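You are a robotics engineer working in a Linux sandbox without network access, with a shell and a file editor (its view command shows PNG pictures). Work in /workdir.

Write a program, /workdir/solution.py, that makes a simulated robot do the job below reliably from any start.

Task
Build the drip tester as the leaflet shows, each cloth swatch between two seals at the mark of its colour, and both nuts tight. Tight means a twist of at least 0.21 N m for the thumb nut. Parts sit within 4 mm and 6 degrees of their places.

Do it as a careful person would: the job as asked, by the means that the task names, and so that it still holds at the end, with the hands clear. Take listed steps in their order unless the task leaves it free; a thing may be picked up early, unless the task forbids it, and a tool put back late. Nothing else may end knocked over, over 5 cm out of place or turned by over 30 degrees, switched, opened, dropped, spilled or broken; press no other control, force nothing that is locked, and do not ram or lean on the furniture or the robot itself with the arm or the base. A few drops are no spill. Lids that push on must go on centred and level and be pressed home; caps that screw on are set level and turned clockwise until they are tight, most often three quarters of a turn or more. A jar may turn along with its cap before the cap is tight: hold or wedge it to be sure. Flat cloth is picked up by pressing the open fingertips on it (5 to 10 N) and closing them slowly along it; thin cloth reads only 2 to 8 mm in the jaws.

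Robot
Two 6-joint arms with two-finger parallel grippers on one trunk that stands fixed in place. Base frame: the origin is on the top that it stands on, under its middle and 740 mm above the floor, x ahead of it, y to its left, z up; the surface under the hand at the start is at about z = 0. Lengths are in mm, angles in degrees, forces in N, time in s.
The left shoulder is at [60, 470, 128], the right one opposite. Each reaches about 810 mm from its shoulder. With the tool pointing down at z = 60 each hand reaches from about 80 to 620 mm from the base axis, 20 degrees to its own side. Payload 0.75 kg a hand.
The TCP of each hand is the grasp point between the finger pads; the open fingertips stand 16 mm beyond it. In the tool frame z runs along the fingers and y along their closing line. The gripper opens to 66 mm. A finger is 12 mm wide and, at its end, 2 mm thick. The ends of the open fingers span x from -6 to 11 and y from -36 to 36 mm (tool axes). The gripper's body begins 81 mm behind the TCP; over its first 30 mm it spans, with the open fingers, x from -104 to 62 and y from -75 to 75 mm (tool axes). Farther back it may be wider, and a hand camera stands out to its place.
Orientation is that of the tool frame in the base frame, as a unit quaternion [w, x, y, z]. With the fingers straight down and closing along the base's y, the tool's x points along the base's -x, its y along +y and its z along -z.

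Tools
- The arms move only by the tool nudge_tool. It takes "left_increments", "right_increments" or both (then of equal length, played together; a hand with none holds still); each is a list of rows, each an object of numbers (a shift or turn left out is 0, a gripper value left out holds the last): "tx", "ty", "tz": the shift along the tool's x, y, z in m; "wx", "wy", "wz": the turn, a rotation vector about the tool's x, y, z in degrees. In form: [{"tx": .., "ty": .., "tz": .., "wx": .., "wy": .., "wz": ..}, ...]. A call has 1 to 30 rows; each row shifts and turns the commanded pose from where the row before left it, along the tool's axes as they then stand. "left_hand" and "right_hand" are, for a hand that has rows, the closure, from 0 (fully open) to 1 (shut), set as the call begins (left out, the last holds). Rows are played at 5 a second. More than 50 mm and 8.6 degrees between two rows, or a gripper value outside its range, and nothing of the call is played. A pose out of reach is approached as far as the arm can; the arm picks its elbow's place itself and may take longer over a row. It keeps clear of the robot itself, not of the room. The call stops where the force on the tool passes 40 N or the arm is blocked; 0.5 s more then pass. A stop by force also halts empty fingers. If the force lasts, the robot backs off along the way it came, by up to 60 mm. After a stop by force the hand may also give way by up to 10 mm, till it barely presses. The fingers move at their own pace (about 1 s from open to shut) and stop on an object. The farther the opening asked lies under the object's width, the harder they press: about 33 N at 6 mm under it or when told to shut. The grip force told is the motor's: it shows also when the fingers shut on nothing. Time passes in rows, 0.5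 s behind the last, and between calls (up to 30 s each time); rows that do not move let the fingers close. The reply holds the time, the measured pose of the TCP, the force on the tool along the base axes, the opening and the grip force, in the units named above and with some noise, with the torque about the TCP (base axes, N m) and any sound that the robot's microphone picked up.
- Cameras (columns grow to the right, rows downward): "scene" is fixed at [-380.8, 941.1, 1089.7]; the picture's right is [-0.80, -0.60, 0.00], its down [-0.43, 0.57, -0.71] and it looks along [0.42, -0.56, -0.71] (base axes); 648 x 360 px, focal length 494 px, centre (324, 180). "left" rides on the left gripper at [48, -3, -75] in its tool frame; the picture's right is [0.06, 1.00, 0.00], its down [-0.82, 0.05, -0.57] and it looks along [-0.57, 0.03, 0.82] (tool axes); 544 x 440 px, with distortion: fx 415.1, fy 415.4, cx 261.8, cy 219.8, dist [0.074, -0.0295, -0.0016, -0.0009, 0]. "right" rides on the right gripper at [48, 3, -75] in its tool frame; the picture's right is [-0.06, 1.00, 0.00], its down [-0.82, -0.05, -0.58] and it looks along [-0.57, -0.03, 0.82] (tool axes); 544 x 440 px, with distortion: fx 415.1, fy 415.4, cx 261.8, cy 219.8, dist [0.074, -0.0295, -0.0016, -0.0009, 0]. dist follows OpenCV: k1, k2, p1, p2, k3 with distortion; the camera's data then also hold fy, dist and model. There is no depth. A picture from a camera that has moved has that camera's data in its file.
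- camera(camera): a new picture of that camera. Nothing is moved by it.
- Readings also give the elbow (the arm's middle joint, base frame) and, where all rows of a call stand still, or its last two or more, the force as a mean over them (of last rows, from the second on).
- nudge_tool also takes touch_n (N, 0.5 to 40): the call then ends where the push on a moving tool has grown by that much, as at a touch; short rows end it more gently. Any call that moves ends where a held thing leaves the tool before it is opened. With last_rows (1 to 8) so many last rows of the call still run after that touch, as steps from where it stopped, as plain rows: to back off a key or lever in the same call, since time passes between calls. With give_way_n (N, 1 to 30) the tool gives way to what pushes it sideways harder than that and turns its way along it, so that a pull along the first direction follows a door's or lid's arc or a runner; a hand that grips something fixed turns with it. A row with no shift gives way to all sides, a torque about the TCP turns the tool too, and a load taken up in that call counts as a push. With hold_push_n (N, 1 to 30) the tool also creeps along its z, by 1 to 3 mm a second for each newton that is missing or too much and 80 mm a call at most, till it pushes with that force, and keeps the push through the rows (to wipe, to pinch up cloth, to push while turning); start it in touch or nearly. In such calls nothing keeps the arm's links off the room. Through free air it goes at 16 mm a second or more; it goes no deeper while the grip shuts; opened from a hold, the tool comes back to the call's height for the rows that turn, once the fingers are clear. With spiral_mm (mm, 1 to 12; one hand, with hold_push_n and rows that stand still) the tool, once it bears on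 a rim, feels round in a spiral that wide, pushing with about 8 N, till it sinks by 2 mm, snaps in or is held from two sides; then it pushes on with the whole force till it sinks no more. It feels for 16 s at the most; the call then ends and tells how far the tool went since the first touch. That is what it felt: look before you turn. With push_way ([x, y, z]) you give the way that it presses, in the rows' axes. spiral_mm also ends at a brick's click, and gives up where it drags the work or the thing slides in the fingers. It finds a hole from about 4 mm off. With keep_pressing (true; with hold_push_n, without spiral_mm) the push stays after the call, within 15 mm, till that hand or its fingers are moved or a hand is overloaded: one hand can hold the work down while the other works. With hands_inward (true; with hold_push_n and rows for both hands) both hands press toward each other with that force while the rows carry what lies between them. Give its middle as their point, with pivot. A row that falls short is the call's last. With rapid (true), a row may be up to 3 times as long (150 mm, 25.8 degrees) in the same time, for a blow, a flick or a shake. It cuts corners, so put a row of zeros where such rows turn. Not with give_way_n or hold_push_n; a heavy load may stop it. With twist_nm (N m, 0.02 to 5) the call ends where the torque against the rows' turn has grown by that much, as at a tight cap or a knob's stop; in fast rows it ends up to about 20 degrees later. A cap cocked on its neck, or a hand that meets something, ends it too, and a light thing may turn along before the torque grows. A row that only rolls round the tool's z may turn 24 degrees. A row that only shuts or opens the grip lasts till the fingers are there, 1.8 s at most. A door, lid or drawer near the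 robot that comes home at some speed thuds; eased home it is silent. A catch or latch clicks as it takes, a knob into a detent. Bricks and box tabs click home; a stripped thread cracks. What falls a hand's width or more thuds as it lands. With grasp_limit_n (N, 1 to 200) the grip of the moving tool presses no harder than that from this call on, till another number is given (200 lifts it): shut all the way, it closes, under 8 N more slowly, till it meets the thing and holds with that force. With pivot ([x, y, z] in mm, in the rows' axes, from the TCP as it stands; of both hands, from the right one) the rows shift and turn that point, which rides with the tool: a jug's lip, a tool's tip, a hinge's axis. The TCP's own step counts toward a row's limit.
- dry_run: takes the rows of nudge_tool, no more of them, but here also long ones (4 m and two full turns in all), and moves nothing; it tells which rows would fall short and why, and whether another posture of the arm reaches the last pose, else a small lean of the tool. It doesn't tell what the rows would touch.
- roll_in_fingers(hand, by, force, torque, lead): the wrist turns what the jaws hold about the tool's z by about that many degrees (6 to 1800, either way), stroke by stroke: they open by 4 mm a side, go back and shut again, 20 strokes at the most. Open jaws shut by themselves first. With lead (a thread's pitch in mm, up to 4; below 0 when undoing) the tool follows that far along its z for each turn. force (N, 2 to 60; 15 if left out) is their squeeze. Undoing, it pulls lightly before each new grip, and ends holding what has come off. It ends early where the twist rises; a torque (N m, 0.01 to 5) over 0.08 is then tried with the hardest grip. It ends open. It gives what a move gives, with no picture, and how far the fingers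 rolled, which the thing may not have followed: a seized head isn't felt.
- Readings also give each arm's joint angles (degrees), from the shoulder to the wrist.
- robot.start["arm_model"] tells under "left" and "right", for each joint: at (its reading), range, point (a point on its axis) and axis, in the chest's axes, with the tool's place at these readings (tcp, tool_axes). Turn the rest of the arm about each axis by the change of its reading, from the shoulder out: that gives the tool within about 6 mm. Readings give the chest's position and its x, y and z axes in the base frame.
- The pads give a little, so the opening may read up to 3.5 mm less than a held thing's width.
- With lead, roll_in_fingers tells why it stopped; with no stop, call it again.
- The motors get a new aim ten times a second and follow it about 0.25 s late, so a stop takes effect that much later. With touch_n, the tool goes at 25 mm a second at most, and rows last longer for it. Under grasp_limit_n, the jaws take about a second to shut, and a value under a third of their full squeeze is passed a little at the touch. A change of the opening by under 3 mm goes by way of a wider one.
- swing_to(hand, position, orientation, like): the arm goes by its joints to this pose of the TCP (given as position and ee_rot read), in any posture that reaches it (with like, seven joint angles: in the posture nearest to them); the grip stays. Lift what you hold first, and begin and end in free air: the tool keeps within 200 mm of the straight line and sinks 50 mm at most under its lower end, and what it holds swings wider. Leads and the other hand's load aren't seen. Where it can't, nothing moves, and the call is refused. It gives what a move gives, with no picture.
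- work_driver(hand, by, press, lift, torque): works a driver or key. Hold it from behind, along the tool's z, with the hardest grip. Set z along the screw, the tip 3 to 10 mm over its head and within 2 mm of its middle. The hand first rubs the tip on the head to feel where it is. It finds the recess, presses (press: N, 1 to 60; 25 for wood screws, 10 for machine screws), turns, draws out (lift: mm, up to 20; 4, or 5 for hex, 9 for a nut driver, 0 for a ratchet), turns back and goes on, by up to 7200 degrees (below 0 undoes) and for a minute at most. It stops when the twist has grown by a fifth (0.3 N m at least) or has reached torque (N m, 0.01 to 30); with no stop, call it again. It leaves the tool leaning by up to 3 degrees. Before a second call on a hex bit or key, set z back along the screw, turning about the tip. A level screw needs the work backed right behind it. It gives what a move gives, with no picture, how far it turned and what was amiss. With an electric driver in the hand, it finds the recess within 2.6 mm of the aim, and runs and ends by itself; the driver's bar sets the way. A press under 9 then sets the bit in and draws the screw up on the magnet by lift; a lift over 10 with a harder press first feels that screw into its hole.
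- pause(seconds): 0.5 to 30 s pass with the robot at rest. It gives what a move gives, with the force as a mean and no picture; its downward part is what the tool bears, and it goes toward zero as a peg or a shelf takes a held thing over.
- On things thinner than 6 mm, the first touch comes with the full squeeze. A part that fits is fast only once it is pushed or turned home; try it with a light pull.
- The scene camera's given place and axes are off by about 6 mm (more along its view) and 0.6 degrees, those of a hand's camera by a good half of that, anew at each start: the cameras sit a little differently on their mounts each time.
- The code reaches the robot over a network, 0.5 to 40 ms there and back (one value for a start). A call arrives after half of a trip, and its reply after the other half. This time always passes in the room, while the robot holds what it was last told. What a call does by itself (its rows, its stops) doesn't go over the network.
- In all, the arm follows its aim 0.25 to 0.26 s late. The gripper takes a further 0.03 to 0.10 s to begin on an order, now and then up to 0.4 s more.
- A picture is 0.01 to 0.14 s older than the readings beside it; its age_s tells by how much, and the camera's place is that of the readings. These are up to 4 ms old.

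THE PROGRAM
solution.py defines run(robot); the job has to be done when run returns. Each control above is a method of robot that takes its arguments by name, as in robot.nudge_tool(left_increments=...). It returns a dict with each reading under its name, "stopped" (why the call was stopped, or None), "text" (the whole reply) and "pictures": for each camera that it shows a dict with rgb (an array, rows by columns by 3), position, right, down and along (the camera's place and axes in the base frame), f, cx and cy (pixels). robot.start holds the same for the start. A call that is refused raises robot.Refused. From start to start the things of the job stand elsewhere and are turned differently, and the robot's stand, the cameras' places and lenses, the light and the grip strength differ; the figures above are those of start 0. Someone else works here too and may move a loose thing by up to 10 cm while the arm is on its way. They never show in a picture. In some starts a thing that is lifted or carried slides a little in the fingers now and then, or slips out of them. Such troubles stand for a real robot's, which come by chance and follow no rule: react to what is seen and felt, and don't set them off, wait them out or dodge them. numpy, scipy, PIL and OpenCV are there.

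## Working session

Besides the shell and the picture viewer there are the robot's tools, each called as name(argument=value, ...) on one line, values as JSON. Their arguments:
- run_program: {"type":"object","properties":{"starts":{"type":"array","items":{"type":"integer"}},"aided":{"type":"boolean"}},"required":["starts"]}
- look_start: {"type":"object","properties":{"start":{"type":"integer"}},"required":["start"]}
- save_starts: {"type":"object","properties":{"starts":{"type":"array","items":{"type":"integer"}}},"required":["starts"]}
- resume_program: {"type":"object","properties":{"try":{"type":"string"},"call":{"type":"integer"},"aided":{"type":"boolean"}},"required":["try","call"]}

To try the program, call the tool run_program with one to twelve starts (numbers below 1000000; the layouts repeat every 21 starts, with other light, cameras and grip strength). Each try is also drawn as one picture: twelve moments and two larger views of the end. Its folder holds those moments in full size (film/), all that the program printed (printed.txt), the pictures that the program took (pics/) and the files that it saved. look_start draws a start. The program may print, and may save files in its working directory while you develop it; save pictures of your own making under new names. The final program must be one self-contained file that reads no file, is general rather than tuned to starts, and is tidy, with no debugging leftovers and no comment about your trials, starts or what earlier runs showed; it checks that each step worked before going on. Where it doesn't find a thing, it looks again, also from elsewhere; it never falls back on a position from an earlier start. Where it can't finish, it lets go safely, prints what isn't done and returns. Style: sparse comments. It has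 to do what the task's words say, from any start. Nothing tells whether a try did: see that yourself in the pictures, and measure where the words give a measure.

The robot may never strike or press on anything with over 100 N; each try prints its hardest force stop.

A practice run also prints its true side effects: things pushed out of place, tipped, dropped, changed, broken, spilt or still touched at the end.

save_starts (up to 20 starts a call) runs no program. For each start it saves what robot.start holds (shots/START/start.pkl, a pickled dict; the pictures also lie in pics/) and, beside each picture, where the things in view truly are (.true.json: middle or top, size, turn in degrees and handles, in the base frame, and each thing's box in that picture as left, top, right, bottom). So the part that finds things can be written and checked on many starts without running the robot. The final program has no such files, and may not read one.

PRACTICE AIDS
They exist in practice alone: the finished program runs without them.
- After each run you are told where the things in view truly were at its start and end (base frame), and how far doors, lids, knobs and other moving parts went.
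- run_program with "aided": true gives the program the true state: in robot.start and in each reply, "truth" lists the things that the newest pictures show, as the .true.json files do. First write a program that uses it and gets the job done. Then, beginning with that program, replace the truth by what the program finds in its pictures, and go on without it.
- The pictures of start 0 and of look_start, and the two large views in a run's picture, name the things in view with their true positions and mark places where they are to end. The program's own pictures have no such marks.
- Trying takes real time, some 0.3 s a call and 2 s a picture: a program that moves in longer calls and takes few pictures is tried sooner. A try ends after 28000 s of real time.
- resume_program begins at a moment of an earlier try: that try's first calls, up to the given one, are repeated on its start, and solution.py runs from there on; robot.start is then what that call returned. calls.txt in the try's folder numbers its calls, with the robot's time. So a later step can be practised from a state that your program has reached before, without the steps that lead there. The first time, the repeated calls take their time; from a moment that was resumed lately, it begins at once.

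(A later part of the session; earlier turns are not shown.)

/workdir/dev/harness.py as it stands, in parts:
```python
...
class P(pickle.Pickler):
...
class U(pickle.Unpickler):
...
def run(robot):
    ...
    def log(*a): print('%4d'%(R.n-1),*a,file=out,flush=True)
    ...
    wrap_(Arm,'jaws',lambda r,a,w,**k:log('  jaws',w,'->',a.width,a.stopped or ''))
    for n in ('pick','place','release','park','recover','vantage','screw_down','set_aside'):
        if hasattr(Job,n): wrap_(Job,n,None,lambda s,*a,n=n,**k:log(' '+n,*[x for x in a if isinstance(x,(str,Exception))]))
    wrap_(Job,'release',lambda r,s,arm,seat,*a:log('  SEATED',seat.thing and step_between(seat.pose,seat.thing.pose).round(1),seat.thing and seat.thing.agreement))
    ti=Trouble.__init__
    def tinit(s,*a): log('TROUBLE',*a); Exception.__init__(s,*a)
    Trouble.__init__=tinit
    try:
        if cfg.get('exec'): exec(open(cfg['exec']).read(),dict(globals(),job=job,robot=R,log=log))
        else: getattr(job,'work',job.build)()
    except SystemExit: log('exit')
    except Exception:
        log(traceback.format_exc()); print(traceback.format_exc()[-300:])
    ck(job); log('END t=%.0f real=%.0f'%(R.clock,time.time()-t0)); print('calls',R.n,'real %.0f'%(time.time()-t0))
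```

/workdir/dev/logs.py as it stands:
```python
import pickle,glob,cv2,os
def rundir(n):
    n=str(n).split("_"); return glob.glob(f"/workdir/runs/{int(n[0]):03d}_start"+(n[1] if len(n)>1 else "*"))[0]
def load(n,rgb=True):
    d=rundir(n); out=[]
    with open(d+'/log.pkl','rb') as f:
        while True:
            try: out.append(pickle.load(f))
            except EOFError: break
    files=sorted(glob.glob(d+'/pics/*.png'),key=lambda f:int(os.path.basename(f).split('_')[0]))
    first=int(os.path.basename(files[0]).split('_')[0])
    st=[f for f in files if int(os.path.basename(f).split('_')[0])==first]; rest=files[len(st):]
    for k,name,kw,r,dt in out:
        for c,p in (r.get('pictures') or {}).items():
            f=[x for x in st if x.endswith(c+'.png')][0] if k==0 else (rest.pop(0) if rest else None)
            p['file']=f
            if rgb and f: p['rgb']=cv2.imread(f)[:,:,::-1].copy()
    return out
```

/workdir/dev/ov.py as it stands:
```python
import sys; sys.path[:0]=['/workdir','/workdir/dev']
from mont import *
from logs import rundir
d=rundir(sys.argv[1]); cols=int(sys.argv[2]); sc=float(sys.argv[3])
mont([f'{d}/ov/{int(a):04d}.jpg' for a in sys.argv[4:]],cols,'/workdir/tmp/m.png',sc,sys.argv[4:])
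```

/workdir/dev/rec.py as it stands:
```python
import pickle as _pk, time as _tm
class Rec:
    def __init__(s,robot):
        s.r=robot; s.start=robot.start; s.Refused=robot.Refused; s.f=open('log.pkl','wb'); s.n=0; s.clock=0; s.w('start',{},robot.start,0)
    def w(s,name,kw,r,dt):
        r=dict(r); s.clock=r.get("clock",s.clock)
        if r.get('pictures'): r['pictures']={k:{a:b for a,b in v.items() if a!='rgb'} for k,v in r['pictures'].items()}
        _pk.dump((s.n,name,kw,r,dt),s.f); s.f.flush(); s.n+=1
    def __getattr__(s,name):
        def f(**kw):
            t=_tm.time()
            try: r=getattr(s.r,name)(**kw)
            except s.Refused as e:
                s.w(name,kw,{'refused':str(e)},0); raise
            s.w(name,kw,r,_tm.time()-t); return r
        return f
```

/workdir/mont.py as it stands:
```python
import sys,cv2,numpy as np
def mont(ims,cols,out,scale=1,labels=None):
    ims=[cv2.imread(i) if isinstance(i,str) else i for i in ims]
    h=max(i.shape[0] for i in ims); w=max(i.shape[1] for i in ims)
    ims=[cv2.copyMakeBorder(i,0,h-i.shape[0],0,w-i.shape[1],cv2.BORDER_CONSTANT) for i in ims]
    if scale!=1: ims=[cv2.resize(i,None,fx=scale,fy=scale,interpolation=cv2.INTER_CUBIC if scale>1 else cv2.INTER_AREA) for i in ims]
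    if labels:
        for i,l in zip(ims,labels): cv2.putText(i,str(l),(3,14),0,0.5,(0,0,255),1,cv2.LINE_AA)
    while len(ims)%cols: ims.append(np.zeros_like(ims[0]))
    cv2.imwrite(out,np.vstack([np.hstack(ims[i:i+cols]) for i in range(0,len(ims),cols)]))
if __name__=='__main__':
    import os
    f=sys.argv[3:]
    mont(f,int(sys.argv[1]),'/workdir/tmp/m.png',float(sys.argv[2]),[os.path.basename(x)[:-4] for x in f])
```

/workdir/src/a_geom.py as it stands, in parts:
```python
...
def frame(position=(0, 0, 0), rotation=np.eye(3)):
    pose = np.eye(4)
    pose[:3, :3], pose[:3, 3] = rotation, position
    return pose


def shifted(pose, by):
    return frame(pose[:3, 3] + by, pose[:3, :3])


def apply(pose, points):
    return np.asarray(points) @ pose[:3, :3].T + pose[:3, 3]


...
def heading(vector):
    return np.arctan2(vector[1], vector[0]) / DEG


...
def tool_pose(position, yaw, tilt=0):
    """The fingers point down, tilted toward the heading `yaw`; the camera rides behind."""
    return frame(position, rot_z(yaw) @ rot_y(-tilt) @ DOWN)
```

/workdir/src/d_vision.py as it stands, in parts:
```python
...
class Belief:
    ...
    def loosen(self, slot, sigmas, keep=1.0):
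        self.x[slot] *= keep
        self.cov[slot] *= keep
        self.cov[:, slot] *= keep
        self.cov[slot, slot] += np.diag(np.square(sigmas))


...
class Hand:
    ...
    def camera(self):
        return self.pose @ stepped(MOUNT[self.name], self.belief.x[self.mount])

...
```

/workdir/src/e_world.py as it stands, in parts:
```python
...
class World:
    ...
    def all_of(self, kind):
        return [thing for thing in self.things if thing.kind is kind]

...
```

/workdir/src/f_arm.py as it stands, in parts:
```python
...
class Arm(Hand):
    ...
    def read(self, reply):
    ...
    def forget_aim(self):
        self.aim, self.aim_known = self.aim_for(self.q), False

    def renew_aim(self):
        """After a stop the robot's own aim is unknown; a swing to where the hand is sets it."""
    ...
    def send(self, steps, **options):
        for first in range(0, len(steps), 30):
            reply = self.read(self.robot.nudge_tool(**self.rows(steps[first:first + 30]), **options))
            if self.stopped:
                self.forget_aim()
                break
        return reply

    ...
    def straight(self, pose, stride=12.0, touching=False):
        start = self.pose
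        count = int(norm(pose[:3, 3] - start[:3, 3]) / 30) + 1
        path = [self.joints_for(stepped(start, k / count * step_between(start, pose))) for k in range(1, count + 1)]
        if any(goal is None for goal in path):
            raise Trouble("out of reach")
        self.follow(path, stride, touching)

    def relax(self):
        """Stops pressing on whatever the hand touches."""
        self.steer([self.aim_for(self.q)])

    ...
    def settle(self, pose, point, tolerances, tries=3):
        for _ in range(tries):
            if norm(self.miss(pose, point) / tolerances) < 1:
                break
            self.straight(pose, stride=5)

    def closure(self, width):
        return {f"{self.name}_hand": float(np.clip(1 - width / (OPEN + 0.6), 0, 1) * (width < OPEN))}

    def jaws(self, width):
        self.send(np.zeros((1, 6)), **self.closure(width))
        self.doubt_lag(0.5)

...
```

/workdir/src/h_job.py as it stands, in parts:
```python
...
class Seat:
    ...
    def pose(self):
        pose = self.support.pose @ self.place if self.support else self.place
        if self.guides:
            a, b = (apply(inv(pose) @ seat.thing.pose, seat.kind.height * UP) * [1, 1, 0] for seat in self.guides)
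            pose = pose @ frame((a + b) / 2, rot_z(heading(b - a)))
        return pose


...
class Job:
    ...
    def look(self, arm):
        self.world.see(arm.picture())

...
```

resume_program(try="010_start9", call=345, aided=true)

```text
start 9: the program ran to its end; ended at 581 s after 34 calls; force stops 1, the hardest at 44 N; side effects: none; picture: runs/012_start9/film.png
truly, at the start (base frame, mm): drip tester base middle [211.0, -88.0, 63.0], turned -105.0 degrees; white lower plate middle [429.0, 41.0, 17.0], turned -91.0 degrees; teal upper plate middle [428.0, -235.0, 14.0], turned -87.0 degrees; tube yoke middle [524.0, -447.0, 9.0], turned 44.0 degrees; drip cup middle [241.0, 114.0, 18.0], turned -70.0 degrees; spacer sleeve middle [276.0, 221.0, 25.0], turned -23.0 degrees; rubber seal middle [342.0, 4.0, 4.0], turned 95.0 degrees; rubber seal middle [341.0, 237.0, 4.0], turned -116.0 degrees; blue swatch hoop middle [79.0, -290.0, 4.0], turned -56.0 degrees; water tube middle [269.0, -566.0, 60.0], turned 120.0 degrees; funnel middle [136.0, 218.0, 28.0], turned -47.0 degrees; drip cup middle [432.0, 399.0, 18.0], turned 113.0 degrees; spacer sleeve middle [143.0, 136.0, 25.0], turned -108.0 degrees; rubber seal middle [338.0, 100.0, 4.0], turned -91.0 degrees; rubber seal middle [193.0, 351.0, 4.0], turned 152.0 degrees; orange swatch hoop middle [273.0, -288.0, 4.0], turned -68.0 degrees
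truly, at the end (base frame, mm): drip tester base middle [211.0, -88.0, 63.0], turned -105.0 degrees; white lower plate middle [211.0, -88.0, 81.0], turned -105.0 degrees; teal upper plate middle [211.0, -88.0, 112.0], turned -105.0 degrees; tube yoke middle [524.0, -447.0, 9.0], turned 44.0 degrees; spacer sleeve middle [185.0, -191.0, 39.0], turned -83.0 degrees; rubber seal middle [222.0, -49.0, 94.0], turned -175.0 degrees; blue swatch hoop middle [221.0, -50.0, 86.0], turned -55.0 degrees; water tube middle [269.0, -566.0, 60.0], turned 120.0 degrees; funnel middle [136.0, 218.0, 28.0], turned -47.0 degrees; drip cup middle [221.0, -50.0, 32.0], turned 54.0 degrees; orange swatch hoop middle [201.0, -127.0, 86.0], turned -23.0 degrees; water tube middle [391.0, -405.0, 60.0], turned -174.0 degrees; funnel middle [633.0, 224.0, 28.0], turned 130.0 degrees; thumb nut middle [185.0, -191.0, 120.0], turned 140.0 degrees; funnel block middle [418.0, 255.0, 13.0], turned -90.0 degrees
calls 380 real 243
```

```bash
cd /workdir; cat runs/012_start9/trace.txt | cut -c1-900; ls runs/012_start9/ov runs/012_start9/pics
```

```text
 357 MOVE t=474 real=4 nut [ 279. -374.    0.] right cost 0.0 tilt 0 turn 30 -> base [106.6   0.  107.4]
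 357  pick
 358   r to [ 278.8 -374.5   61.5] miss [ 3.3 -0.3  1.7  0.1 -0.5  0.5] F [1. 1. 1.]
 359   look nut:0.72 
 360   r to [ 278.8 -374.3   39.5] miss [ 1.2 -0.8  0.8  0.1 -0.5  0.1] F [ 0. -1.  2.]
 361   look nut:0.71 
 362   r to [ 278.8 -374.3   33.5] miss [ 1.6 -0.5  0.1 -0.  -0.3  0.1] F [0. 1. 0.]
 363   r to [ 278.8 -374.3   18. ] miss [ 1.3 -0.3 -0.7 -0.2 -0.3 -0.1] F [0. 1. 1.]
 364   jaws 0 -> 28.6 
 365   r to [ 277.9 -373.8   43.5] miss [ 0.6  0.4 -1.5 -0.2  0.2 -0.3] F [-0.  0. -2.]
 365 turn 135 0.05697632856337773
 366   r to [ 185.8 -193.8  170.7] miss [-1.8 -3.1 -0.3 -0.2 -0.3  0.1] F [-0. -3. -2.]
 367   look base:0.92 teal:0.66 nut:0.79 held [-0.6  -0.15  0.7  -0.03 -0.33  0.1 ]
 368   r to [ 185.5 -194.2  157.4] miss [-0.6 -1.5  0.8 -0.2 -0.  -0. ] F [ 1. -0.  0.]
 369   look base:0.92 whit:0.56 teal:0.65 nut:0.78 held [-0.68 -0.22  0.81 -0.16 -0.27  0.11]
 370   r to [ 185.3 -194.3  150.5] miss [-0.8 -1.   0.3 -0.3 -0.1  0.1] F [2. 1. 0.]
 371   r to [ 185.3 -194.3  150.5] miss [ 1.   0.1 -0.1 -0.1  0.2 -0.1] F [-0.  1. -1.]
 371   homed [ 0.96  0.04 -0.13 -0.12  0.23 -0.06] rel [-1.68 -0.24 19.51  0.03 -0.43 30.21]
 372   r to [ 185.3 -194.3  138.5] miss [-0.2 -1.1 -0.3 -0.1  0.2  0.1] F [-1.  0.  0.]
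 372 rise [-1.1  -0.01 11.91] [-0.8  0.4  0.3]
 373   look base:0.89 whit:0.67 teal:0.67 nut:0.74 held [-0.78 -0.26  0.87 -0.15 -0.24  0.12]
 373 rise [-1.12 -0.05 11.82]
 374 clock: 522.7
left_position: [360.9, 470.4, 257.0]
left_ee_rot: [0.015, 0.014, 1.0, 0.021]
left_force: [0.0, -0.4, 0.7]
left_mean force: [0.06, 0.05, 0.16]
left_ft_torque: [-0.01, 0.02, 0.01]
left_grip_width: 65.7
left_grasp_force: 0.1
left_joint angles: [1.5, -12.0, 0.0, 97.7, -2.4, 92.6, -0.3]
left_elbow: [58.2, 469.9, 432.1]
right_position: [181.9, -193.1, 135.2]
right_ee_rot: [-0.029, -0.507, 0.861, 0.016]
right_force: [0.0, -0.7, -1.1]
right_mean force: [-0.09, -0.87, 0.11]
right_ft_torque: [0.01, -0.04, 0.02]
right_grip_width: 44.6
right_grasp_force: 0.0
right_joint angles: [64.1, -6.5, 0.0, 115.7, 3.4, 72.7, 2.1]
right_elbow: [71.6, -447.2, 432.1]
chest position: [-0.1, -0.1, 127.9]
chest axes: [[1.0, 0.0, 0.0], [0.0, 1.0, 0.0], [0.0, 0.0, 1.0]]
stops so far: 1, the hardest at 44 N
fingers rolled: 360.0
strokes: 4
 374 [-3.36  0.95  7.13] [ 64.02  -6.61 115.77   3.53  72.63   1.93] 522.7
 376 clock: 551.6
left_position: [360.9, 470.7, 257.0]
left_ee_rot: [0.015, 0.014, 1.0, 0.021]
left_force: [0.5, 0.8, -0.3]
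left_mean force: [0.02, -0.14, -0.03]
left_ft_torque: [-0.03, -0.03, -0.01]
left_grip_width: 65.7
left_grasp_force: 0.1
left_joint angles: [1.5, -12.1, 0.0, 97.7, -2.4, 92.6, -0.3]
left_elbow: [58.2, 469.9, 432.1]
right_position: [181.0, -192.8, 132.8]
right_ee_rot: [-0.031, -0.518, 0.855, 0.017]
right_force: [-1.5, -0.2, -0.2]
right_mean force: [-0.37, -1.02, -0.16]
right_ft_torque: [-0.03, -0.04, 0.04]
right_grip_width: 44.3
right_grasp_force: 0.1
right_joint angles: [64.0, -6.3, 0.0, 115.9, 3.7, 72.4, 0.3]
right_elbow: [69.9, -446.3, 430.7]
chest position: [-0.1, -0.1, 127.9]
chest axes: [[1.0, 0.0, 0.0], [0.0, 1.0, 0.0], [0.0, 0.0, 1.0]]
stops so far: 1, the hardest at 44 N
fingers rolled: 360.0
strokes: 4
 376 [-3.37 -0.12  4.67] [ 64.07  -6.37 116.     3.74  72.33   0.45] 551.6
 378 clock: 581.0
left_position: [360.8, 470.7, 257.1]
left_ee_rot: [0.016, 0.014, 1.0, 0.021]
left_force: [0.2, -0.3, -0.3]
left_mean force: [0.04, -0.05, 0.09]
left_ft_torque: [0.01, -0.02, 0.01]
left_grip_width: 65.7
left_grasp_force: 0.1
left_joint angles: [1.5, -12.1, 0.0, 97.7, -2.4, 92.6, -0.3]
left_elbow: [58.2, 469.9, 432.1]
right_position: [181.5, -195.8, 130.5]
right_ee_rot: [-0.026, -0.525, 0.851, 0.018]
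right_force: [1.1, 1.0, 0.4]
right_mean force: [0.81, 1.09, 0.2]
right_ft_torque: [-0.03, -0.01, 0.01]
right_grip_width: 44.3
right_grasp_force: 0.0
right_joint angles: [63.9, -6.9, 0.0, 117.0, 3.5, 71.4, -0.7]
right_elbow: [72.8, -450.4, 433.1]
chest position: [-0.1, -0.1, 127.9]
chest axes: [[1.0, 0.0, 0.0], [0.0, 1.0, 0.0], [0.0, 0.0, 1.0]]
stops so far: 1, the hardest at 44 N
fingers rolled: 360.0
strokes: 4
 378 [-0.75  1.19  2.47] [ 63.88  -7.   117.14   3.52  71.32  -0.63] 581.0
 379 END t=581 real=243
runs/012_start9/ov:
0359.jpg
0361.jpg
0367.jpg
0369.jpg
0373.jpg

runs/012_start9/pics:
386_right.json
386_right.png
400_right.json
400_right.png
403_right.json
403_right.png
409_right.json
409_right.png
411_right.json
411_right.png
415_right.json
415_right.png
418_right.json
418_right.png
421_right.json
421_right.png
424_right.json
424_right.png
```

View /workdir/runs/012_start9/film.png

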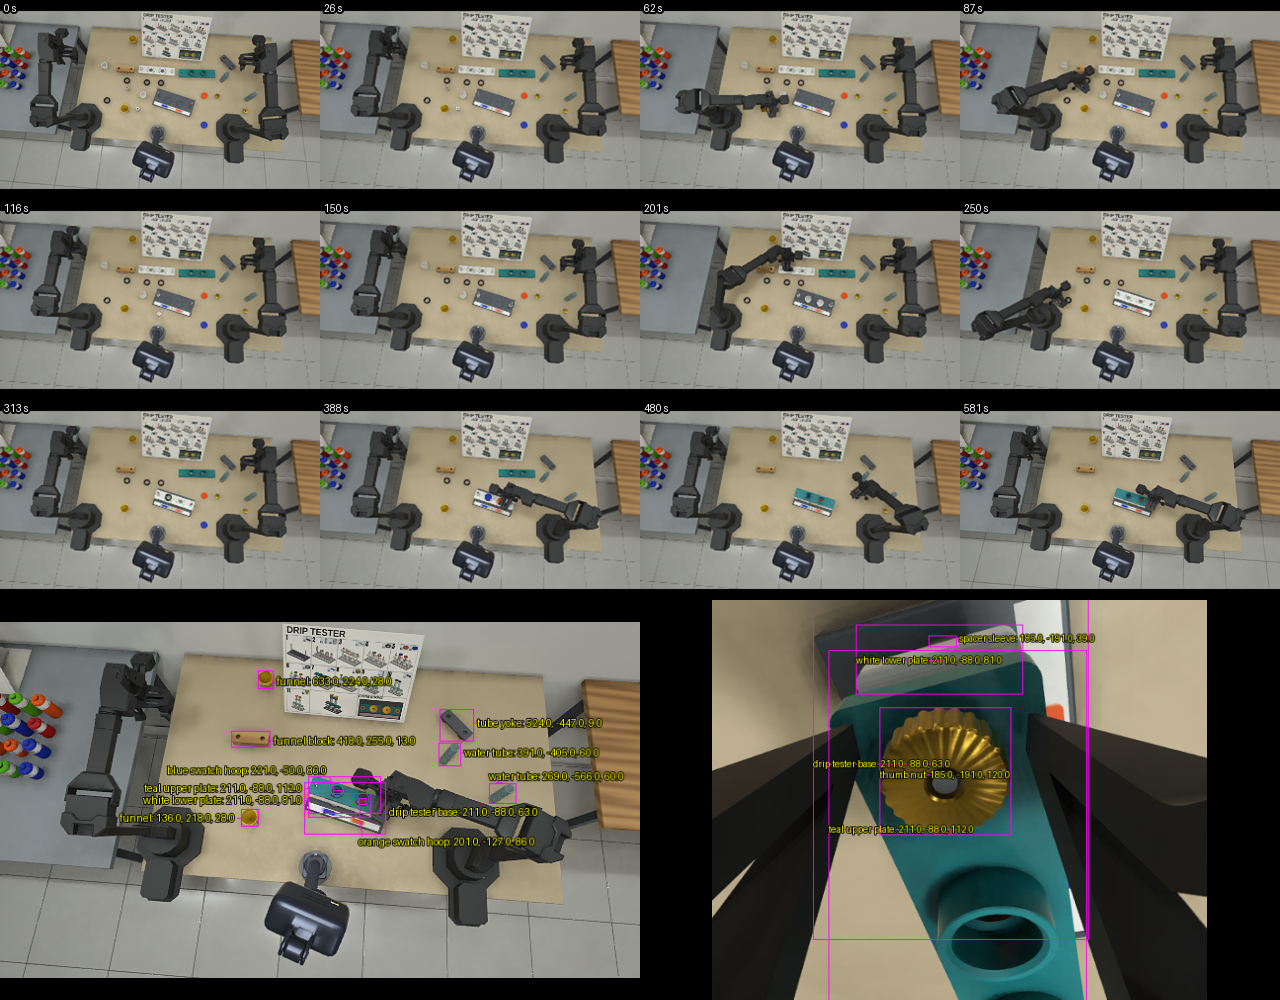

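```bash
cd /workdir; cat > dev/x3.py <<'E'
arm=job.arms[1]; seat=job.seat; nut=arm.held
arm.relax(); arm.jaws(42); arm.held=None
nut.put(seat.support,seat.place,frame(),[.4,.4,10,.3,.3,0]); job.world.belief.x[nut.slot][2]=10
def h():
    job.world.belief.loosen(nut.slot,[0,0,2,0,0,0]); job.look(arm); log('   nut',job.world.belief.x[nut.slot],nut.agreement,'hand',apply(inv(seat.pose),apply(arm.pose,16*UP)).round(1),'t',robot.clock,time.time()-t0)
h()
def over(): return tool_pose(apply(seat.pose,21*UP),heading(-arm.pose[:3,0]))
arm.straight(over(),stride=5); arm.settle(over(),PAD,[1,1,1.5,1.5,1.5,9]); h()
def roll(to,wait,**o):
    by=to-arm.aim[5]; n=int(abs(by)/23.5)+1
    steps=np.vstack([np.zeros((wait,6)),np.tile([0,0,0,0,0,SIDE[arm.name]*by/n],(n,1))])
    arm.aim=np.r_[arm.aim[:5],to]
    r=arm.send(steps,**o); log('roll',arm.stopped,arm.q.round(1),arm.width,r[arm.name+'_ft_torque'],r[arm.name+'_grasp_force'],arm.force,r.get('sound'))
    return r
for i in range(14):
    roll(-160,2,**arm.closure(42))
    r=roll(160,5,**arm.closure(0),grasp_limit_n=9,twist_nm=0.1)
    if arm.stopped: log(r['text'][-300:]); break
    h()
h()
job._n=robot.n; P(open('ck/%04d.pkl'%(robot.n-1),'wb')).dump(job)
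arm.jaws(42); arm.renew_aim(); roll(0,1); arm.straight(over(),stride=5)
for i in range(2):
    r=arm.read(robot.roll_in_fingers(hand=arm.name,by=360,force=15,torque=0.3,lead=0.1)); log(r['text'].split('chest axes')[1],{k:v for k,v in r.items() if k[:4] not in('left','righ','ches','text','trut')}); h()
E
sed -i 's/dict(globals(),job=job,robot=R,log=log)/dict(globals(),job=job,robot=R,log=log,t0=t0)/' dev/harness.py
echo '{"resume":"/workdir/runs/012_start9/ck/0373.pkl","exec":"/workdir/dev/x3.py"}' > dev/cfg.json; grep -n "^37[0-9]" runs/012_start9/calls.txt; ls runs/012_start9/ck
```

```text
370:370 490.7 s nudge_tool
371:371 491.7 s nudge_tool
372:372 493.4 s nudge_tool
373:373 493.4 s camera
374:374 522.7 s roll_in_fingers
375:375 522.7 s camera
376:376 551.6 s roll_in_fingers
377:377 551.6 s camera
378:378 581.0 s roll_in_fingers
379:379 581.0 s camera
0373.pkl
0379.pkl
```

resume_program(try="012_start9", call=373, aided=true)

```text
start 9: the program ran to its end; ended at 614 s after 40 calls; force stops 0; side effects: dt upper is still touched; picture: runs/013_start9/film.png
truly, at the start (base frame, mm): drip tester base middle [211.0, -88.0, 63.0], turned -105.0 degrees; white lower plate middle [429.0, 41.0, 17.0], turned -91.0 degrees; teal upper plate middle [428.0, -235.0, 14.0], turned -87.0 degrees; tube yoke middle [524.0, -447.0, 9.0], turned 44.0 degrees; drip cup middle [241.0, 114.0, 18.0], turned -70.0 degrees; spacer sleeve middle [276.0, 221.0, 25.0], turned -23.0 degrees; rubber seal middle [342.0, 4.0, 4.0], turned 95.0 degrees; rubber seal middle [341.0, 237.0, 4.0], turned -116.0 degrees; blue swatch hoop middle [79.0, -290.0, 4.0], turned -56.0 degrees; water tube middle [269.0, -566.0, 60.0], turned 120.0 degrees; funnel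 middle [136.0, 218.0, 28.0], turned -47.0 degrees; drip cup middle [432.0, 399.0, 18.0], turned 113.0 degrees; spacer sleeve middle [143.0, 136.0, 25.0], turned -108.0 degrees; rubber seal middle [338.0, 100.0, 4.0], turned -91.0 degrees; rubber seal middle [193.0, 351.0, 4.0], turned 152.0 degrees; orange swatch hoop middle [273.0, -288.0, 4.0], turned -68.0 degrees
truly, at the end (base frame, mm): drip tester base middle [211.0, -88.0, 63.0], turned -105.0 degrees; white lower plate middle [212.0, -88.0, 81.0], turned -105.0 degrees; teal upper plate middle [212.0, -88.0, 112.0], turned -105.0 degrees; tube yoke middle [524.0, -447.0, 9.0], turned 44.0 degrees; drip cup middle [201.0, -128.0, 32.0], turned -98.0 degrees; rubber seal middle [201.0, -126.0, 78.0], turned 93.0 degrees; blue swatch hoop middle [221.0, -50.0, 86.0], turned -55.0 degrees; water tube middle [269.0, -566.0, 60.0], turned 120.0 degrees; funnel middle [136.0, 218.0, 28.0], turned -47.0 degrees; drip cup middle [221.0, -50.0, 32.0], turned 54.0 degrees; orange swatch hoop middle [201.0, -127.0, 86.0], turned -23.0 degrees; water tube middle [391.0, -405.0, 60.0], turned -174.0 degrees; funnel middle [633.0, 224.0, 28.0], turned 130.0 degrees; thumb nut middle [185.0, -191.0, 116.0], turned 28.0 degrees; funnel block middle [418.0, 255.0, 13.0], turned -90.0 degrees
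calls 414 real 295
```

```bash
cd /workdir; grep -v " look \| r to " runs/013_start9/trace.txt | cut -c1-600
```

```text
 375   jaws 42 -> 41.7 
 376    nut [-0.61  0.49  8.98  0.67  1.21  0.  ] 0.9019607843137255 hand [ 1.3 -0.6 14.7] t 495.1 4.646598815917969
 381    nut [-0.67  0.5   9.04  0.6   1.53  0.  ] 0.7307692307692307 hand [-0.2  1.   5.6] t 500.0 11.021270275115967
 382 roll None [  63.9   -7.4  117.4    3.3   70.3 -158.9] 41.7 [-0.03, -0.05, -0.02] 0.1 [-0.8  0.2 -0.5] None
 383 roll None [ 64.   -7.4 117.4   3.6  70.3 159.7] 29.5 [-0.02, 0.05, 0.04] 7.4 [-1.   1.6  0.1] None
 384    nut [-0.7   0.51  8.33  0.59  1.5   0.  ] 0.5 hand [-0.5  1.1  7.3] t 508.0 29.92625856399536
 385 roll None [  63.7   -7.5  117.3    3.3   70.4 -159. ] 41.3 [0.01, -0.02, 0.0] 0.1 [-1.5 -1.1 -1.1] None
 386 roll None [ 64.2  -7.5 117.4   3.4  70.4 159.7] 29.0 [-0.08, 0.0, -0.01] 8.0 [-1.2 -0.3 -0.3] None
 387    nut [-0.73  0.6   9.28  0.65  1.59  0.  ] 0.5555555555555556 hand [-1.   0.8  7.9] t 518.2 51.894288778305054
 388 roll None [  63.7   -7.6  117.4    3.5   70.2 -159.1] 41.8 [-0.03, 0.03, -0.02] 0.1 [-0.9 -0.3 -1.2] None
 389 roll None [ 64.1  -7.6 117.5   3.5  70.4 159.6] 29.2 [-0.05, 0.01, 0.04] 8.1 [-1.7 -0.7  0.8] None
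 390    nut [-0.75  0.67  7.5   0.73  1.55  0.  ] 0.5294117647058824 hand [-0.5  0.7  7.7] t 528.7 75.6337513923645
 391 roll None [  63.8   -7.7  117.4    3.4   70.3 -158.9] 42.1 [-0.02, 0.01, -0.04] 0.0 [ 0.6  0.5 -0.6] None
 392 roll None [ 64.2  -7.6 117.5   3.4  70.2 160. ] 28.9 [-0.02, 0.03, 0.02] 7.4 [-0.6  1.2 -0.2] None
 393    nut [-0.73  0.64  5.98  0.76  1.45  0.  ] 0.5 hand [-1.4  0.5  7.7] t 538.7 97.78302073478699
 394 roll None [  63.7   -7.6  117.4    3.5   70.1 -159.2] 41.5 [-0.01, -0.01, 0.0] 0.1 [0.  0.2 0.4] None
 395 roll None [ 64.1  -7.6 117.4   3.5  70.2 159.5] 29.2 [-0.03, 0.03, 0.05] 7.9 [-1.  -0.6  0.1] None
 396    nut [-0.72  0.62  5.96  0.77  1.43  0.  ] 0.42105263157894735 hand [-1.6  0.6  8. ] t 549.9 124.16733407974243
 397 roll None [  63.8   -7.6  117.4    3.4   70.4 -159. ] 41.2 [0.02, 0.0, -0.02] 0.0 [-0.5  0.8 -0.7] None
 398 roll None [ 64.1  -7.6 117.4   3.5  70.1 159.7] 29.1 [0.0, 0.05, 0.01] 7.1 [ 0.   1.5 -1.1] None
 399    nut [-0.72  0.62  3.72  0.8   1.42  0.  ] 0.5 hand [-2.2  0.4  7.8] t 560.7 160.13651633262634
 400 roll None [  63.9   -7.6  117.3    3.3   70.3 -158.6] 41.7 [0.02, 0.04, 0.01] 0.1 [-0.1  0.3  0.1] None
 401 roll None [ 64.2  -7.7 117.4   3.4  70.3 159.7] 29.5 [-0.02, 0.06, 0.08] 7.1 [-1.3 -0.1 -1. ] None
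 402    nut [-0.71  0.6   3.76  0.81  1.41  0.  ] 0.48717948717948717 hand [-1.5  0.4  8.2] t 570.9 193.7739338874817
 403 roll None [  63.8   -7.6  117.3    3.4   70.5 -159.1] 41.7 [-0.02, -0.03, -0.01] 0.0 [-0.9  0.6 -0.1] None
 404 roll stopped in row 9 (right hand): the torque grew by the amount asked; the commanded pose is now the measured one [  62.7   -7.6  117.3    2.3   70.3 -102.2] 23.4 [-0.1, 0.0, -0.09] 6.6 [ 2.7  0.4 -1. ] None
 404 s allow a turn about the tool's z of: [270.0, -70.0]
chest position: [-0.1, -0.1, 127.9]
chest axes: [[1.0, 0.0, 0.0], [0.0, 1.0, 0.0], [0.0, 0.0, 1.0]]
stops so far: 1, the hardest at 44 N
stopped in row 9 (right hand): the torque grew by the amount asked; the commanded pose is now the measured one
 405    nut [-0.43  0.59  2.54  0.82  1.18  0.  ] 0.5806451612903226 hand [ 0.1 12.1  9.2] t 578.4 210.0207347869873
 406   jaws 42 -> 41.3 
 408 roll None [ 62.9  -7.8 118.    3.4  70.6  -0.8] 42.0 [-0.05, 0.09, 0.09] 2.4 [-4.6  0.2  1.1] None
 410 : [[1.0, 0.0, 0.0], [0.0, 1.0, 0.0], [0.0, 0.0, 1.0]]
stops so far: 1, the hardest at 44 N
fingers rolled: 101.0
strokes: 2
stopped: the grip shut on nothing {'stopped': 'the grip shut on nothing', 'clock': 611.3, 'stops so far': '1, the hardest at 44 N', 'fingers rolled': 101.0, 'strokes': 2, 'pictures': {}}
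 411    nut [-0.44  0.58  2.54  0.83  1.18  0.  ] 0.46153846153846156 hand [ -4.  -26.2   2.8] t 611.3 282.3686013221741
 412 : [[1.0, 0.0, 0.0], [0.0, 1.0, 0.0], [0.0, 0.0, 1.0]]
stops so far: 1, the hardest at 44 N
fingers rolled: 0.0
strokes: 0
stopped: the jaws are shut, and hold nothing {'stopped': 'the jaws are shut, and hold nothing', 'clock': 613.6, 'stops so far': '1, the hardest at 44 N', 'fingers rolled': 0.0, 'strokes': 0, 'pictures': {}}
 413    nut [-0.44  0.58  2.54  0.84  1.19  0.  ] 0.38461538461538464 hand [ -3.9 -26.1   2.7] t 613.6 295.0182056427002
 413 END t=614 real=295
```

```bash
cd /workdir; grep " r to " runs/013_start9/trace.txt | tail -4; python dev/ov.py 13_9 2 0.6 376 402 405 411
```

```text
 378   r to [ 186.2 -193.   128.4] miss [-0.2  0.6  1.3  0.1 -0.   0.1] F [0. 1. 0.]
 379   r to [ 186.2 -193.   128.4] miss [ 1.4  0.3  0.4  0.1 -0.2 -0.1] F [-0. -0. -1.]
 380   r to [ 186.2 -193.   128.4] miss [-0.8  0.1 -0.6 -0.2  0.2 -0.3] F [ 1. -0. -2.]
 409   r to [ 186.1 -192.1  128.4] miss [-3.1  3.2  1.8  0.2  0.   0.1] F [-1. -3.  0.]
```

View /workdir/tmp/m.png

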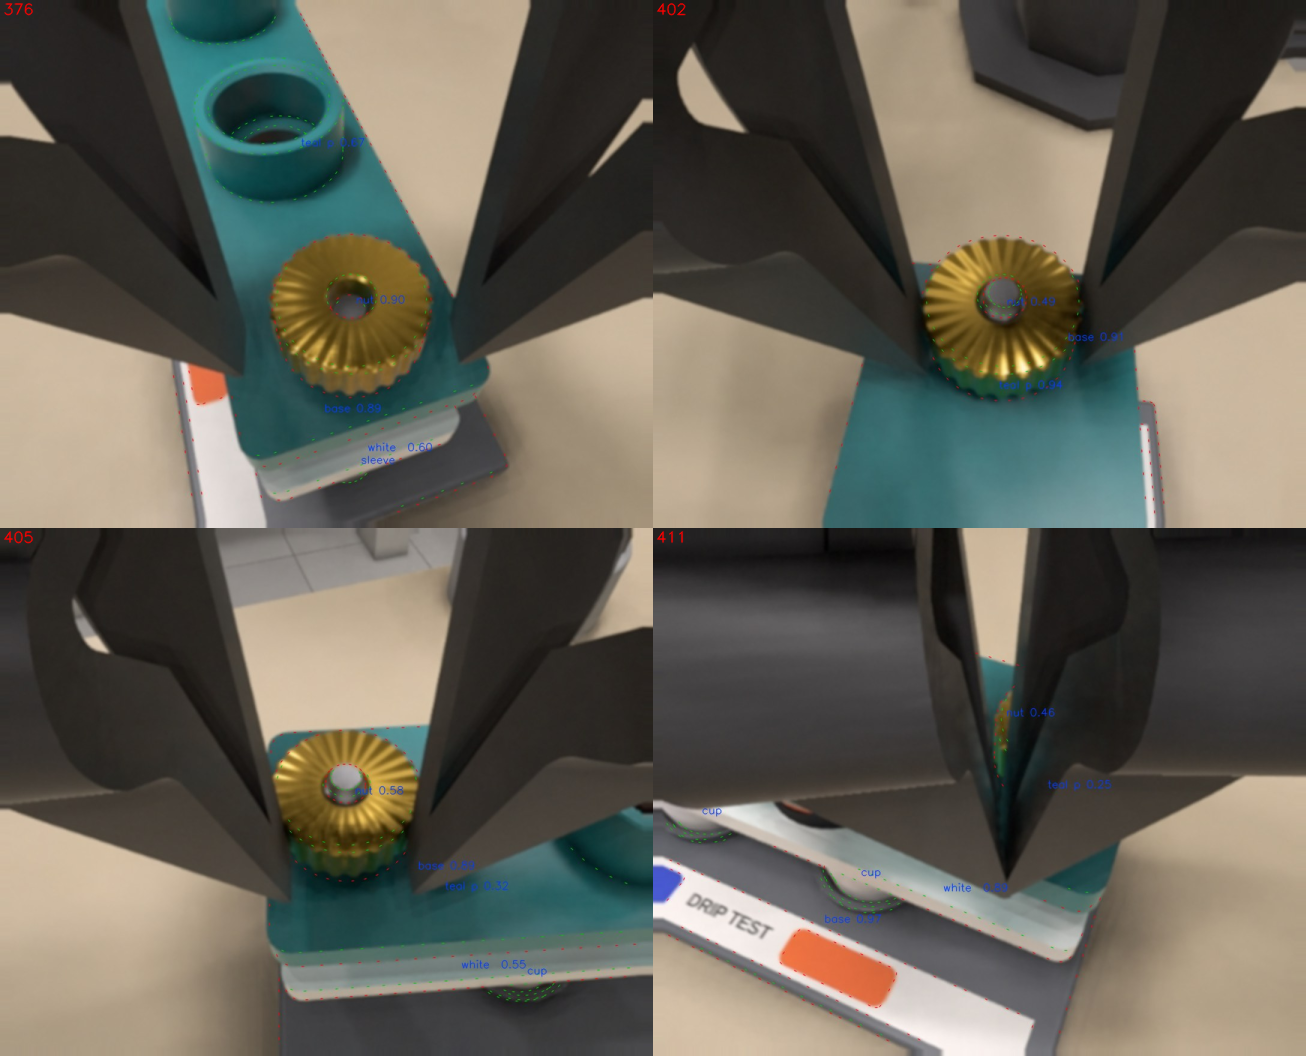

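```bash
cd /workdir; cat > dev/x4.py <<'E'
arm=job.arms[1]; seat=job.seat; nut=job.world.all_of(NUT); nut=[n for n in nut if n.parent][0]
def h():
    job.world.belief.loosen(nut.slot,[0,0,2,0,0,0]); job.look(arm); log('   nut',job.world.belief.x[nut.slot],nut.agreement,'in tool',apply(inv(arm.pose),seat.pose[:3,3]).round(1),'t',robot.clock,time.time()-t0,'base',job.world.all_of(BASE)[0].pose[:2,3],heading(job.world.all_of(BASE)[0].pose[:3,0]))
arm.jaws(48); arm.straight(shifted(arm.pose,25*UP)); arm.renew_aim()
yaw=heading(seat.pose[:3,3]-SHOULDER[arm.name])+30
def over(z): return tool_pose(apply(seat.pose,(16+z)*UP),yaw)@frame([-2.5,0,0])
arm.straight(over(25)); h(); arm.straight(over(10),stride=5); arm.settle(over(10),PAD,[1,1,3,1.5,1.5,9]); arm.straight(over(2.5),stride=5); arm.settle(over(2.5),PAD,[1.5,1.5,1.5,1.5,1.5,9]); h()
job._n=robot.n; P(open('ck/%04d.pkl'%(robot.n-1),'wb')).dump(job)
r=arm.send(np.zeros((2,6)),**arm.closure(0),grasp_limit_n=200)
for i in range(12):
    st=np.zeros((4,6)); st[0,5]=2.5
    r=arm.send(st,pivot=[2.5,0,0]); log(i,arm.stopped,arm.q.round(1),arm.width,r['right_ft_torque'],r['right_grasp_force'],r['right_mean force'],apply(inv(arm.pose),seat.pose[:3,3]).round(1),r.get('sound'))
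    if r['right_ft_torque'][2]>0.42: break
h()
r=arm.send(np.zeros((4,6)),**arm.closure(44));log(arm.q.round(1),r['right_ft_torque']); h()
E
echo '{"resume":"/workdir/runs/013_start9/ck/0405.pkl","exec":"/workdir/dev/x4.py"}' > dev/cfg.json; ls runs/013_start9/ck
```

```text
0405.pkl
0413.pkl
```

resume_program(try="013_start9", call=405)

```text
start 9: the program ran to its end; ended at 608 s after 26 calls; force stops 0; side effects: dt upper is still touched; picture: runs/014_start9/film.png
truly, at the start (base frame, mm): drip tester base middle [211.0, -88.0, 63.0], turned -105.0 degrees; white lower plate middle [429.0, 41.0, 17.0], turned -91.0 degrees; teal upper plate middle [428.0, -235.0, 14.0], turned -87.0 degrees; tube yoke middle [524.0, -447.0, 9.0], turned 44.0 degrees; drip cup middle [241.0, 114.0, 18.0], turned -70.0 degrees; spacer sleeve middle [276.0, 221.0, 25.0], turned -23.0 degrees; rubber seal middle [342.0, 4.0, 4.0], turned 95.0 degrees; rubber seal middle [341.0, 237.0, 4.0], turned -116.0 degrees; blue swatch hoop middle [79.0, -290.0, 4.0], turned -56.0 degrees; water tube middle [269.0, -566.0, 60.0], turned 120.0 degrees; funnel middle [136.0, 218.0, 28.0], turned -47.0 degrees; drip cup middle [432.0, 399.0, 18.0], turned 113.0 degrees; spacer sleeve middle [143.0, 136.0, 25.0], turned -108.0 degrees; rubber seal middle [338.0, 100.0, 4.0], turned -91.0 degrees; rubber seal middle [193.0, 351.0, 4.0], turned 152.0 degrees; orange swatch hoop middle [273.0, -288.0, 4.0], turned -68.0 degrees
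truly, at the end (base frame, mm): drip tester base middle [211.0, -88.0, 63.0], turned -105.0 degrees; white lower plate middle [212.0, -88.0, 81.0], turned -105.0 degrees; teal upper plate middle [212.0, -88.0, 112.0], turned -105.0 degrees; tube yoke middle [524.0, -447.0, 9.0], turned 44.0 degrees; spacer sleeve middle [185.0, -191.0, 39.0], turned -83.0 degrees; blue swatch hoop middle [221.0, -50.0, 86.0], turned -55.0 degrees; water tube middle [269.0, -566.0, 60.0], turned 120.0 degrees; funnel middle [136.0, 218.0, 28.0], turned -47.0 degrees; orange swatch hoop middle [201.0, -127.0, 86.0], turned -23.0 degrees; water tube middle [391.0, -405.0, 60.0], turned -174.0 degrees; funnel middle [633.0, 224.0, 28.0], turned 130.0 degrees; thumb nut middle [185.0, -191.0, 116.0], turned 44.0 degrees; funnel block middle [418.0, 255.0, 13.0], turned -90.0 degrees; leaflet middle [623.0, -61.0, 133.0], turned -91.0 degrees
calls 432 real 122
```

```bash
cd /workdir; grep -v " look " runs/014_start9/trace.txt | cut -c1-260
```

```text
 406   jaws 48 -> 47.5 
 407   r to [ 196.  -194.4  157.4] miss [ 0.4  0.1  1.2  0.3 -0.4 -0.2] F [-0.  0. -1.]
 409   r to [ 185.9 -189.7  148.4] miss [-0.2  3.6  4.1  0.5 -0.3  0.1] F [ 1. -1.  1.]
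 410    nut [-0.4   0.5   1.45  0.78  1.09  0.  ] 0.8823529411764706 in tool [-1.5 -0.7 36.7] t 585.1 8.428070306777954 base [212.27 -88.82] -104.13559745869331
 411   r to [ 186.  -189.7  133.4] miss [-1.4 -1.  -1.  -0.4  0.1 -0. ] F [-0.  1.  0.]
 412   r to [ 186.  -189.7  133.4] miss [-0.5  0.   1.   0.   0.2 -0.4] F [-0.  1.  0.]
 413   r to [ 186.  -189.7  125.9] miss [-2.4  0.6 -1.9 -0.1  0.   0.2] F [-0. -0.  1.]
 414   r to [ 186.  -189.7  125.9] miss [-0.5 -0.2 -1.  -0.2 -0.1  0.2] F [1. 0. 1.]
 415    nut [-0.41  0.47  1.52  0.76  1.06  0.  ] 0.7 in tool [ 2.4  0.6 19.6] t 589.2 13.517654418945312 base [212.3  -88.77] -104.15597383046521
 417 0 None [ 64.3  -6.7 117.5   3.4  69.8 -29.2] 29.0 [0.09, 0.06, 0.13] 25.7 [1.1, -0.11, 4.02] [ 2.2  0.5 19. ] None
 418 1 None [ 64.2  -6.6 117.4   3.5  69.9 -26.7] 29.0 [0.04, 0.15, 0.14] 25.9 [1.21, -0.16, 4.97] [ 2.1  0.5 19. ] None
 419 2 None [ 64.3  -6.6 117.4   3.4  69.9 -24.1] 29.0 [0.06, 0.18, 0.17] 25.8 [1.37, 0.01, 4.88] [ 2.2  0.5 19. ] None
 420 3 None [ 64.2  -6.7 117.5   3.4  69.8 -22.1] 29.0 [-0.1, 0.08, 0.21] 26.1 [1.49, 0.68, 4.36] [ 2.2  0.5 19. ] None
 421 4 None [ 64.3  -6.6 117.3   3.3  69.9 -19.3] 29.0 [-0.11, 0.06, 0.25] 25.9 [1.0, -0.01, 6.14] [ 2.4  0.4 19.2] None
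 422 5 None [ 64.3  -6.6 117.4   3.3  69.9 -16.7] 29.0 [-0.1, 0.04, 0.27] 25.4 [0.33, -1.82, 6.06] [ 2.4  0.3 19.2] None
 423 6 None [ 64.3  -6.7 117.4   3.3  69.8 -14.6] 29.0 [-0.12, 0.14, 0.27] 26.3 [0.99, -1.96, 8.18] [ 2.3  0.3 19.1] None
 424 7 None [ 64.3  -6.7 117.5   3.2  69.9 -11.9] 28.9 [-0.08, 0.06, 0.3] 26.1 [0.76, -1.92, 5.57] [ 1.8  0.3 18.9] None
 425 8 None [ 64.3  -6.6 117.4   3.2  70.1  -9.4] 28.9 [0.0, 0.1, 0.23] 26.1 [0.55, -2.23, 6.18] [ 1.4  0.4 19. ] None
 426 9 None [ 64.3  -6.6 117.4   3.2  70.2  -7. ] 29.2 [-0.04, 0.01, 0.23] 25.8 [0.71, -2.81, 5.5] [ 1.2  0.4 19.1] None
 427 10 None [ 64.3  -6.7 117.4   3.1  70.2  -4.1] 29.1 [-0.01, 0.1, 0.19] 25.7 [0.46, -3.14, 7.06] [ 1.   0.4 19.1] None
 428 11 None [ 64.2  -6.7 117.4   3.2  70.2  -1.6] 29.0 [-0.07, -0.01, 0.21] 26.0 [0.0, -3.37, 7.6] [ 0.9  0.4 19.1] None
 429    nut [-0.38  0.5   1.51  0.74  0.95  0.  ] 0.7837837837837838 in tool [ 0.8  0.4 19. ] t 606.6 110.84889960289001 base [212.24 -88.7 ] -104.0931091631477
 430 [ 63.7  -6.7 117.4   3.2  70.   -1.5] [0.0, 0.15, 0.1]
 431    nut [-0.35  0.53  1.43  0.75  0.89  0.  ] 0.7307692307692307 in tool [ 1.7  3.5 19.1] t 608.4 122.06463360786438 base [212.2  -88.71] -104.09331440765946
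 431 END t=608 real=122
```

```bash
cd /workdir; cat > dev/x5.py <<'E'
arm=job.arms[1]; seat=job.seat; nut=job.world.all_of(NUT); nut=[n for n in nut if n.parent][0]
def tr():
    r=robot.camera(camera=arm.name); log('truth',[(t['centre'],t['yaw']) for t in r.get('truth',[]) if 'nut' in t['name'] or 'base' in t['name']],apply(inv(arm.pose),seat.pose[:3,3]).round(1),robot.clock)
yaw=heading(seat.pose[:3,3]-SHOULDER[arm.name])+30
def over(z): return tool_pose(apply(seat.pose,(16+z)*UP),yaw)@frame([-2.5,0,0])
arm.straight(over(5),stride=5); arm.settle(over(5),PAD,[1.5,1.5,1.5,1.5,1.5,9]); tr()
for tq in (0.25,0.5):
    r=arm.read(robot.roll_in_fingers(hand=arm.name,by=90,force=15,torque=tq,lead=1.25)); log(r['text'].split('stops so far')[1],r['right_ft_torque'],arm.q); tr()
    arm.forget_aim(); arm.renew_aim(); arm.straight(over(5),stride=5); arm.settle(over(5),PAD,[1.5,1.5,1.5,1.5,1.5,9])
r=arm.send(np.zeros((2,6)),**arm.closure(0),grasp_limit_n=200)
for i in range(8):
    st=np.zeros((3,6)); st[0,5]=5
    r=arm.send(st,pivot=[2.5,0,0]); log(i,arm.stopped,arm.q.round(1),arm.width,r['right_ft_torque'],r['right_grasp_force'],r['right_mean force'],r.get('sound')); tr()
r=arm.send(np.zeros((4,6)),**arm.closure(44));log(arm.q.round(1),r['right_ft_torque']); tr()
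E
echo '{"resume":"/workdir/runs/014_start9/ck/0415.pkl","exec":"/workdir/dev/x5.py"}' > dev/cfg.json; ls runs/014_start9/ck
```

```text
0415.pkl
0431.pkl
```

resume_program(try="014_start9", call=415, aided=true)

```text
start 9: the program ran to its end; ended at 632 s after 31 calls; force stops 0; side effects: none; picture: runs/015_start9/film.png
truly, at the start (base frame, mm): drip tester base middle [211.0, -88.0, 63.0], turned -105.0 degrees; white lower plate middle [429.0, 41.0, 17.0], turned -91.0 degrees; teal upper plate middle [428.0, -235.0, 14.0], turned -87.0 degrees; tube yoke middle [524.0, -447.0, 9.0], turned 44.0 degrees; drip cup middle [241.0, 114.0, 18.0], turned -70.0 degrees; spacer sleeve middle [276.0, 221.0, 25.0], turned -23.0 degrees; rubber seal middle [342.0, 4.0, 4.0], turned 95.0 degrees; rubber seal middle [341.0, 237.0, 4.0], turned -116.0 degrees; blue swatch hoop middle [79.0, -290.0, 4.0], turned -56.0 degrees; water tube middle [269.0, -566.0, 60.0], turned 120.0 degrees; funnel middle [136.0, 218.0, 28.0], turned -47.0 degrees; drip cup middle [432.0, 399.0, 18.0], turned 113.0 degrees; spacer sleeve middle [143.0, 136.0, 25.0], turned -108.0 degrees; rubber seal middle [338.0, 100.0, 4.0], turned -91.0 degrees; rubber seal middle [193.0, 351.0, 4.0], turned 152.0 degrees; orange swatch hoop middle [273.0, -288.0, 4.0], turned -68.0 degrees
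truly, at the end (base frame, mm): drip tester base middle [211.0, -88.0, 63.0], turned -105.0 degrees; white lower plate middle [211.0, -88.0, 81.0], turned -105.0 degrees; teal upper plate middle [212.0, -88.0, 112.0], turned -105.0 degrees; tube yoke middle [524.0, -447.0, 9.0], turned 44.0 degrees; spacer sleeve middle [185.0, -191.0, 39.0], turned -83.0 degrees; blue swatch hoop middle [221.0, -50.0, 86.0], turned -55.0 degrees; water tube middle [269.0, -566.0, 60.0], turned 120.0 degrees; funnel middle [136.0, 218.0, 28.0], turned -47.0 degrees; orange swatch hoop middle [201.0, -127.0, 86.0], turned -23.0 degrees; water tube middle [391.0, -405.0, 60.0], turned -174.0 degrees; funnel middle [633.0, 224.0, 28.0], turned 130.0 degrees; thumb nut middle [185.0, -191.0, 116.0], turned 45.0 degrees; funnel block middle [418.0, 255.0, 13.0], turned -90.0 degrees
calls 447 real 112
```

```bash
cd /workdir; grep -v " look " runs/015_start9/trace.txt | cut -c1-260
```

```text
 416   r to [ 186.  -189.6  128.4] miss [-0.5  0.8  1.8  0.1 -0.2  0. ] F [-0. -1. -1.]
 417   r to [ 186.  -189.6  128.4] miss [-1.3 -0.8 -1.  -0.1  0.1 -0.1] F [-0.  0. -1.]
 418   r to [ 186.  -189.6  128.4] miss [-0.8 -0.6 -0.7 -0.3  0.2 -0.1] F [ 2.  1. -1.]
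 419 truth [([211.0, -88.0, 63.0], -105.0), ([185.0, -191.0, 116.0], 61.0)] [ 3.1  0.9 21.7] 592.4
 420 : 1, the hardest at 44 N
fingers rolled: 90.0
strokes: 2 [0.01, -0.03, 0.04] [ 63.88  -7.12 117.55   3.25  70.21  58.3 ]
 421 truth [([211.0, -88.0, 63.0], -105.0), ([185.0, -191.0, 116.0], 52.0)] [ 2.   0.3 20.9] 602.4
 423   r to [ 186.  -189.6  128.4] miss [ 0.3 -0.2  0.8  0.2  0.1 -0.5] F [-1. -2. -2.]
 424 : 1, the hardest at 44 N
fingers rolled: 90.0
strokes: 2 [0.0, -0.02, 0.03] [ 63.88  -6.59 116.98   3.29  70.42  57.82]
 425 truth [([211.0, -88.0, 63.0], -105.0), ([185.0, -191.0, 116.0], 51.0)] [ 3.  -1.6 20.9] 616.0
 427   r to [ 186.  -189.6  128.4] miss [-0.3  1.1 -0.5 -0.1  0.1 -0.4] F [-0.  0.  0.]
 429 0 None [ 64.5  -7.  117.4   3.   70.2 -27.3] 28.3 [-0.06, -0.02, 0.31] 25.9 [1.75, 1.67, 0.77] None
 430 truth [([211.0, -88.0, 63.0], -105.0), ([185.0, -191.0, 116.0], 49.0)] [ 1.5  0.6 21.5] 622.7
 431 1 None [ 64.5  -7.1 117.4   2.8  70.2 -22.6] 28.7 [-0.06, -0.09, 0.42] 26.0 [2.26, 1.34, 0.36] None
 432 truth [([211.0, -88.0, 63.0], -105.0), ([185.0, -191.0, 116.0], 46.0)] [ 1.   0.6 21.4] 623.8
 433 2 None [ 64.5  -7.  117.4   2.8  70.3 -17.5] 28.8 [-0.06, -0.08, 0.35] 26.0 [2.36, 1.28, 0.23] None
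 434 truth [([211.0, -88.0, 63.0], -105.0), ([185.0, -191.0, 116.0], 46.0)] [ 1.1  0.5 21.4] 624.9
 435 3 None [ 64.5  -7.1 117.4   2.9  70.3 -12.5] 28.9 [-0.1, -0.07, 0.25] 25.5 [1.99, 0.99, -0.04] None
 436 truth [([211.0, -88.0, 63.0], -105.0), ([185.0, -191.0, 116.0], 45.0)] [ 1.1  0.5 21.5] 626.1
 437 4 None [ 64.4  -7.1 117.4   3.   70.3  -7.2] 29.4 [0.01, -0.03, 0.19] 26.0 [1.05, 1.34, -0.03] None
 438 truth [([211.0, -88.0, 63.0], -105.0), ([185.0, -191.0, 116.0], 45.0)] [ 0.8  0.5 21.4] 627.2
 439 5 None [ 64.4  -7.  117.4   3.   70.3  -2. ] 28.5 [0.0, 0.07, 0.16] 25.7 [1.65, 1.17, 0.14] None
 440 truth [([211.0, -88.0, 63.0], -105.0), ([185.0, -191.0, 116.0], 45.0)] [ 1.2  0.4 21.4] 628.3
 441 6 None [ 64.4  -7.  117.3   2.9  70.5   3. ] 28.2 [-0.08, 0.03, 0.24] 26.2 [1.45, 1.38, -0.05] None
 442 truth [([211.0, -88.0, 63.0], -105.0), ([185.0, -191.0, 116.0], 45.0)] [ 0.7  0.5 21.4] 629.5
 443 7 None [ 64.4  -7.1 117.5   2.9  70.5   7.6] 28.3 [-0.06, -0.01, 0.41] 25.7 [0.19, -1.13, 1.35] None
 444 truth [([211.0, -88.0, 63.0], -105.0), ([185.0, -191.0, 116.0], 45.0)] [-0.1  0.5 21.4] 630.6
 445 [ 64.4  -7.2 117.5   2.9  70.5   8.4] [-0.02, -0.02, -0.01]
 446 truth [([211.0, -88.0, 63.0], -105.0), ([185.0, -191.0, 116.0], 45.0)] [-0.3  0.4 21.5] 632.1
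 446 END t=632 real=112
```

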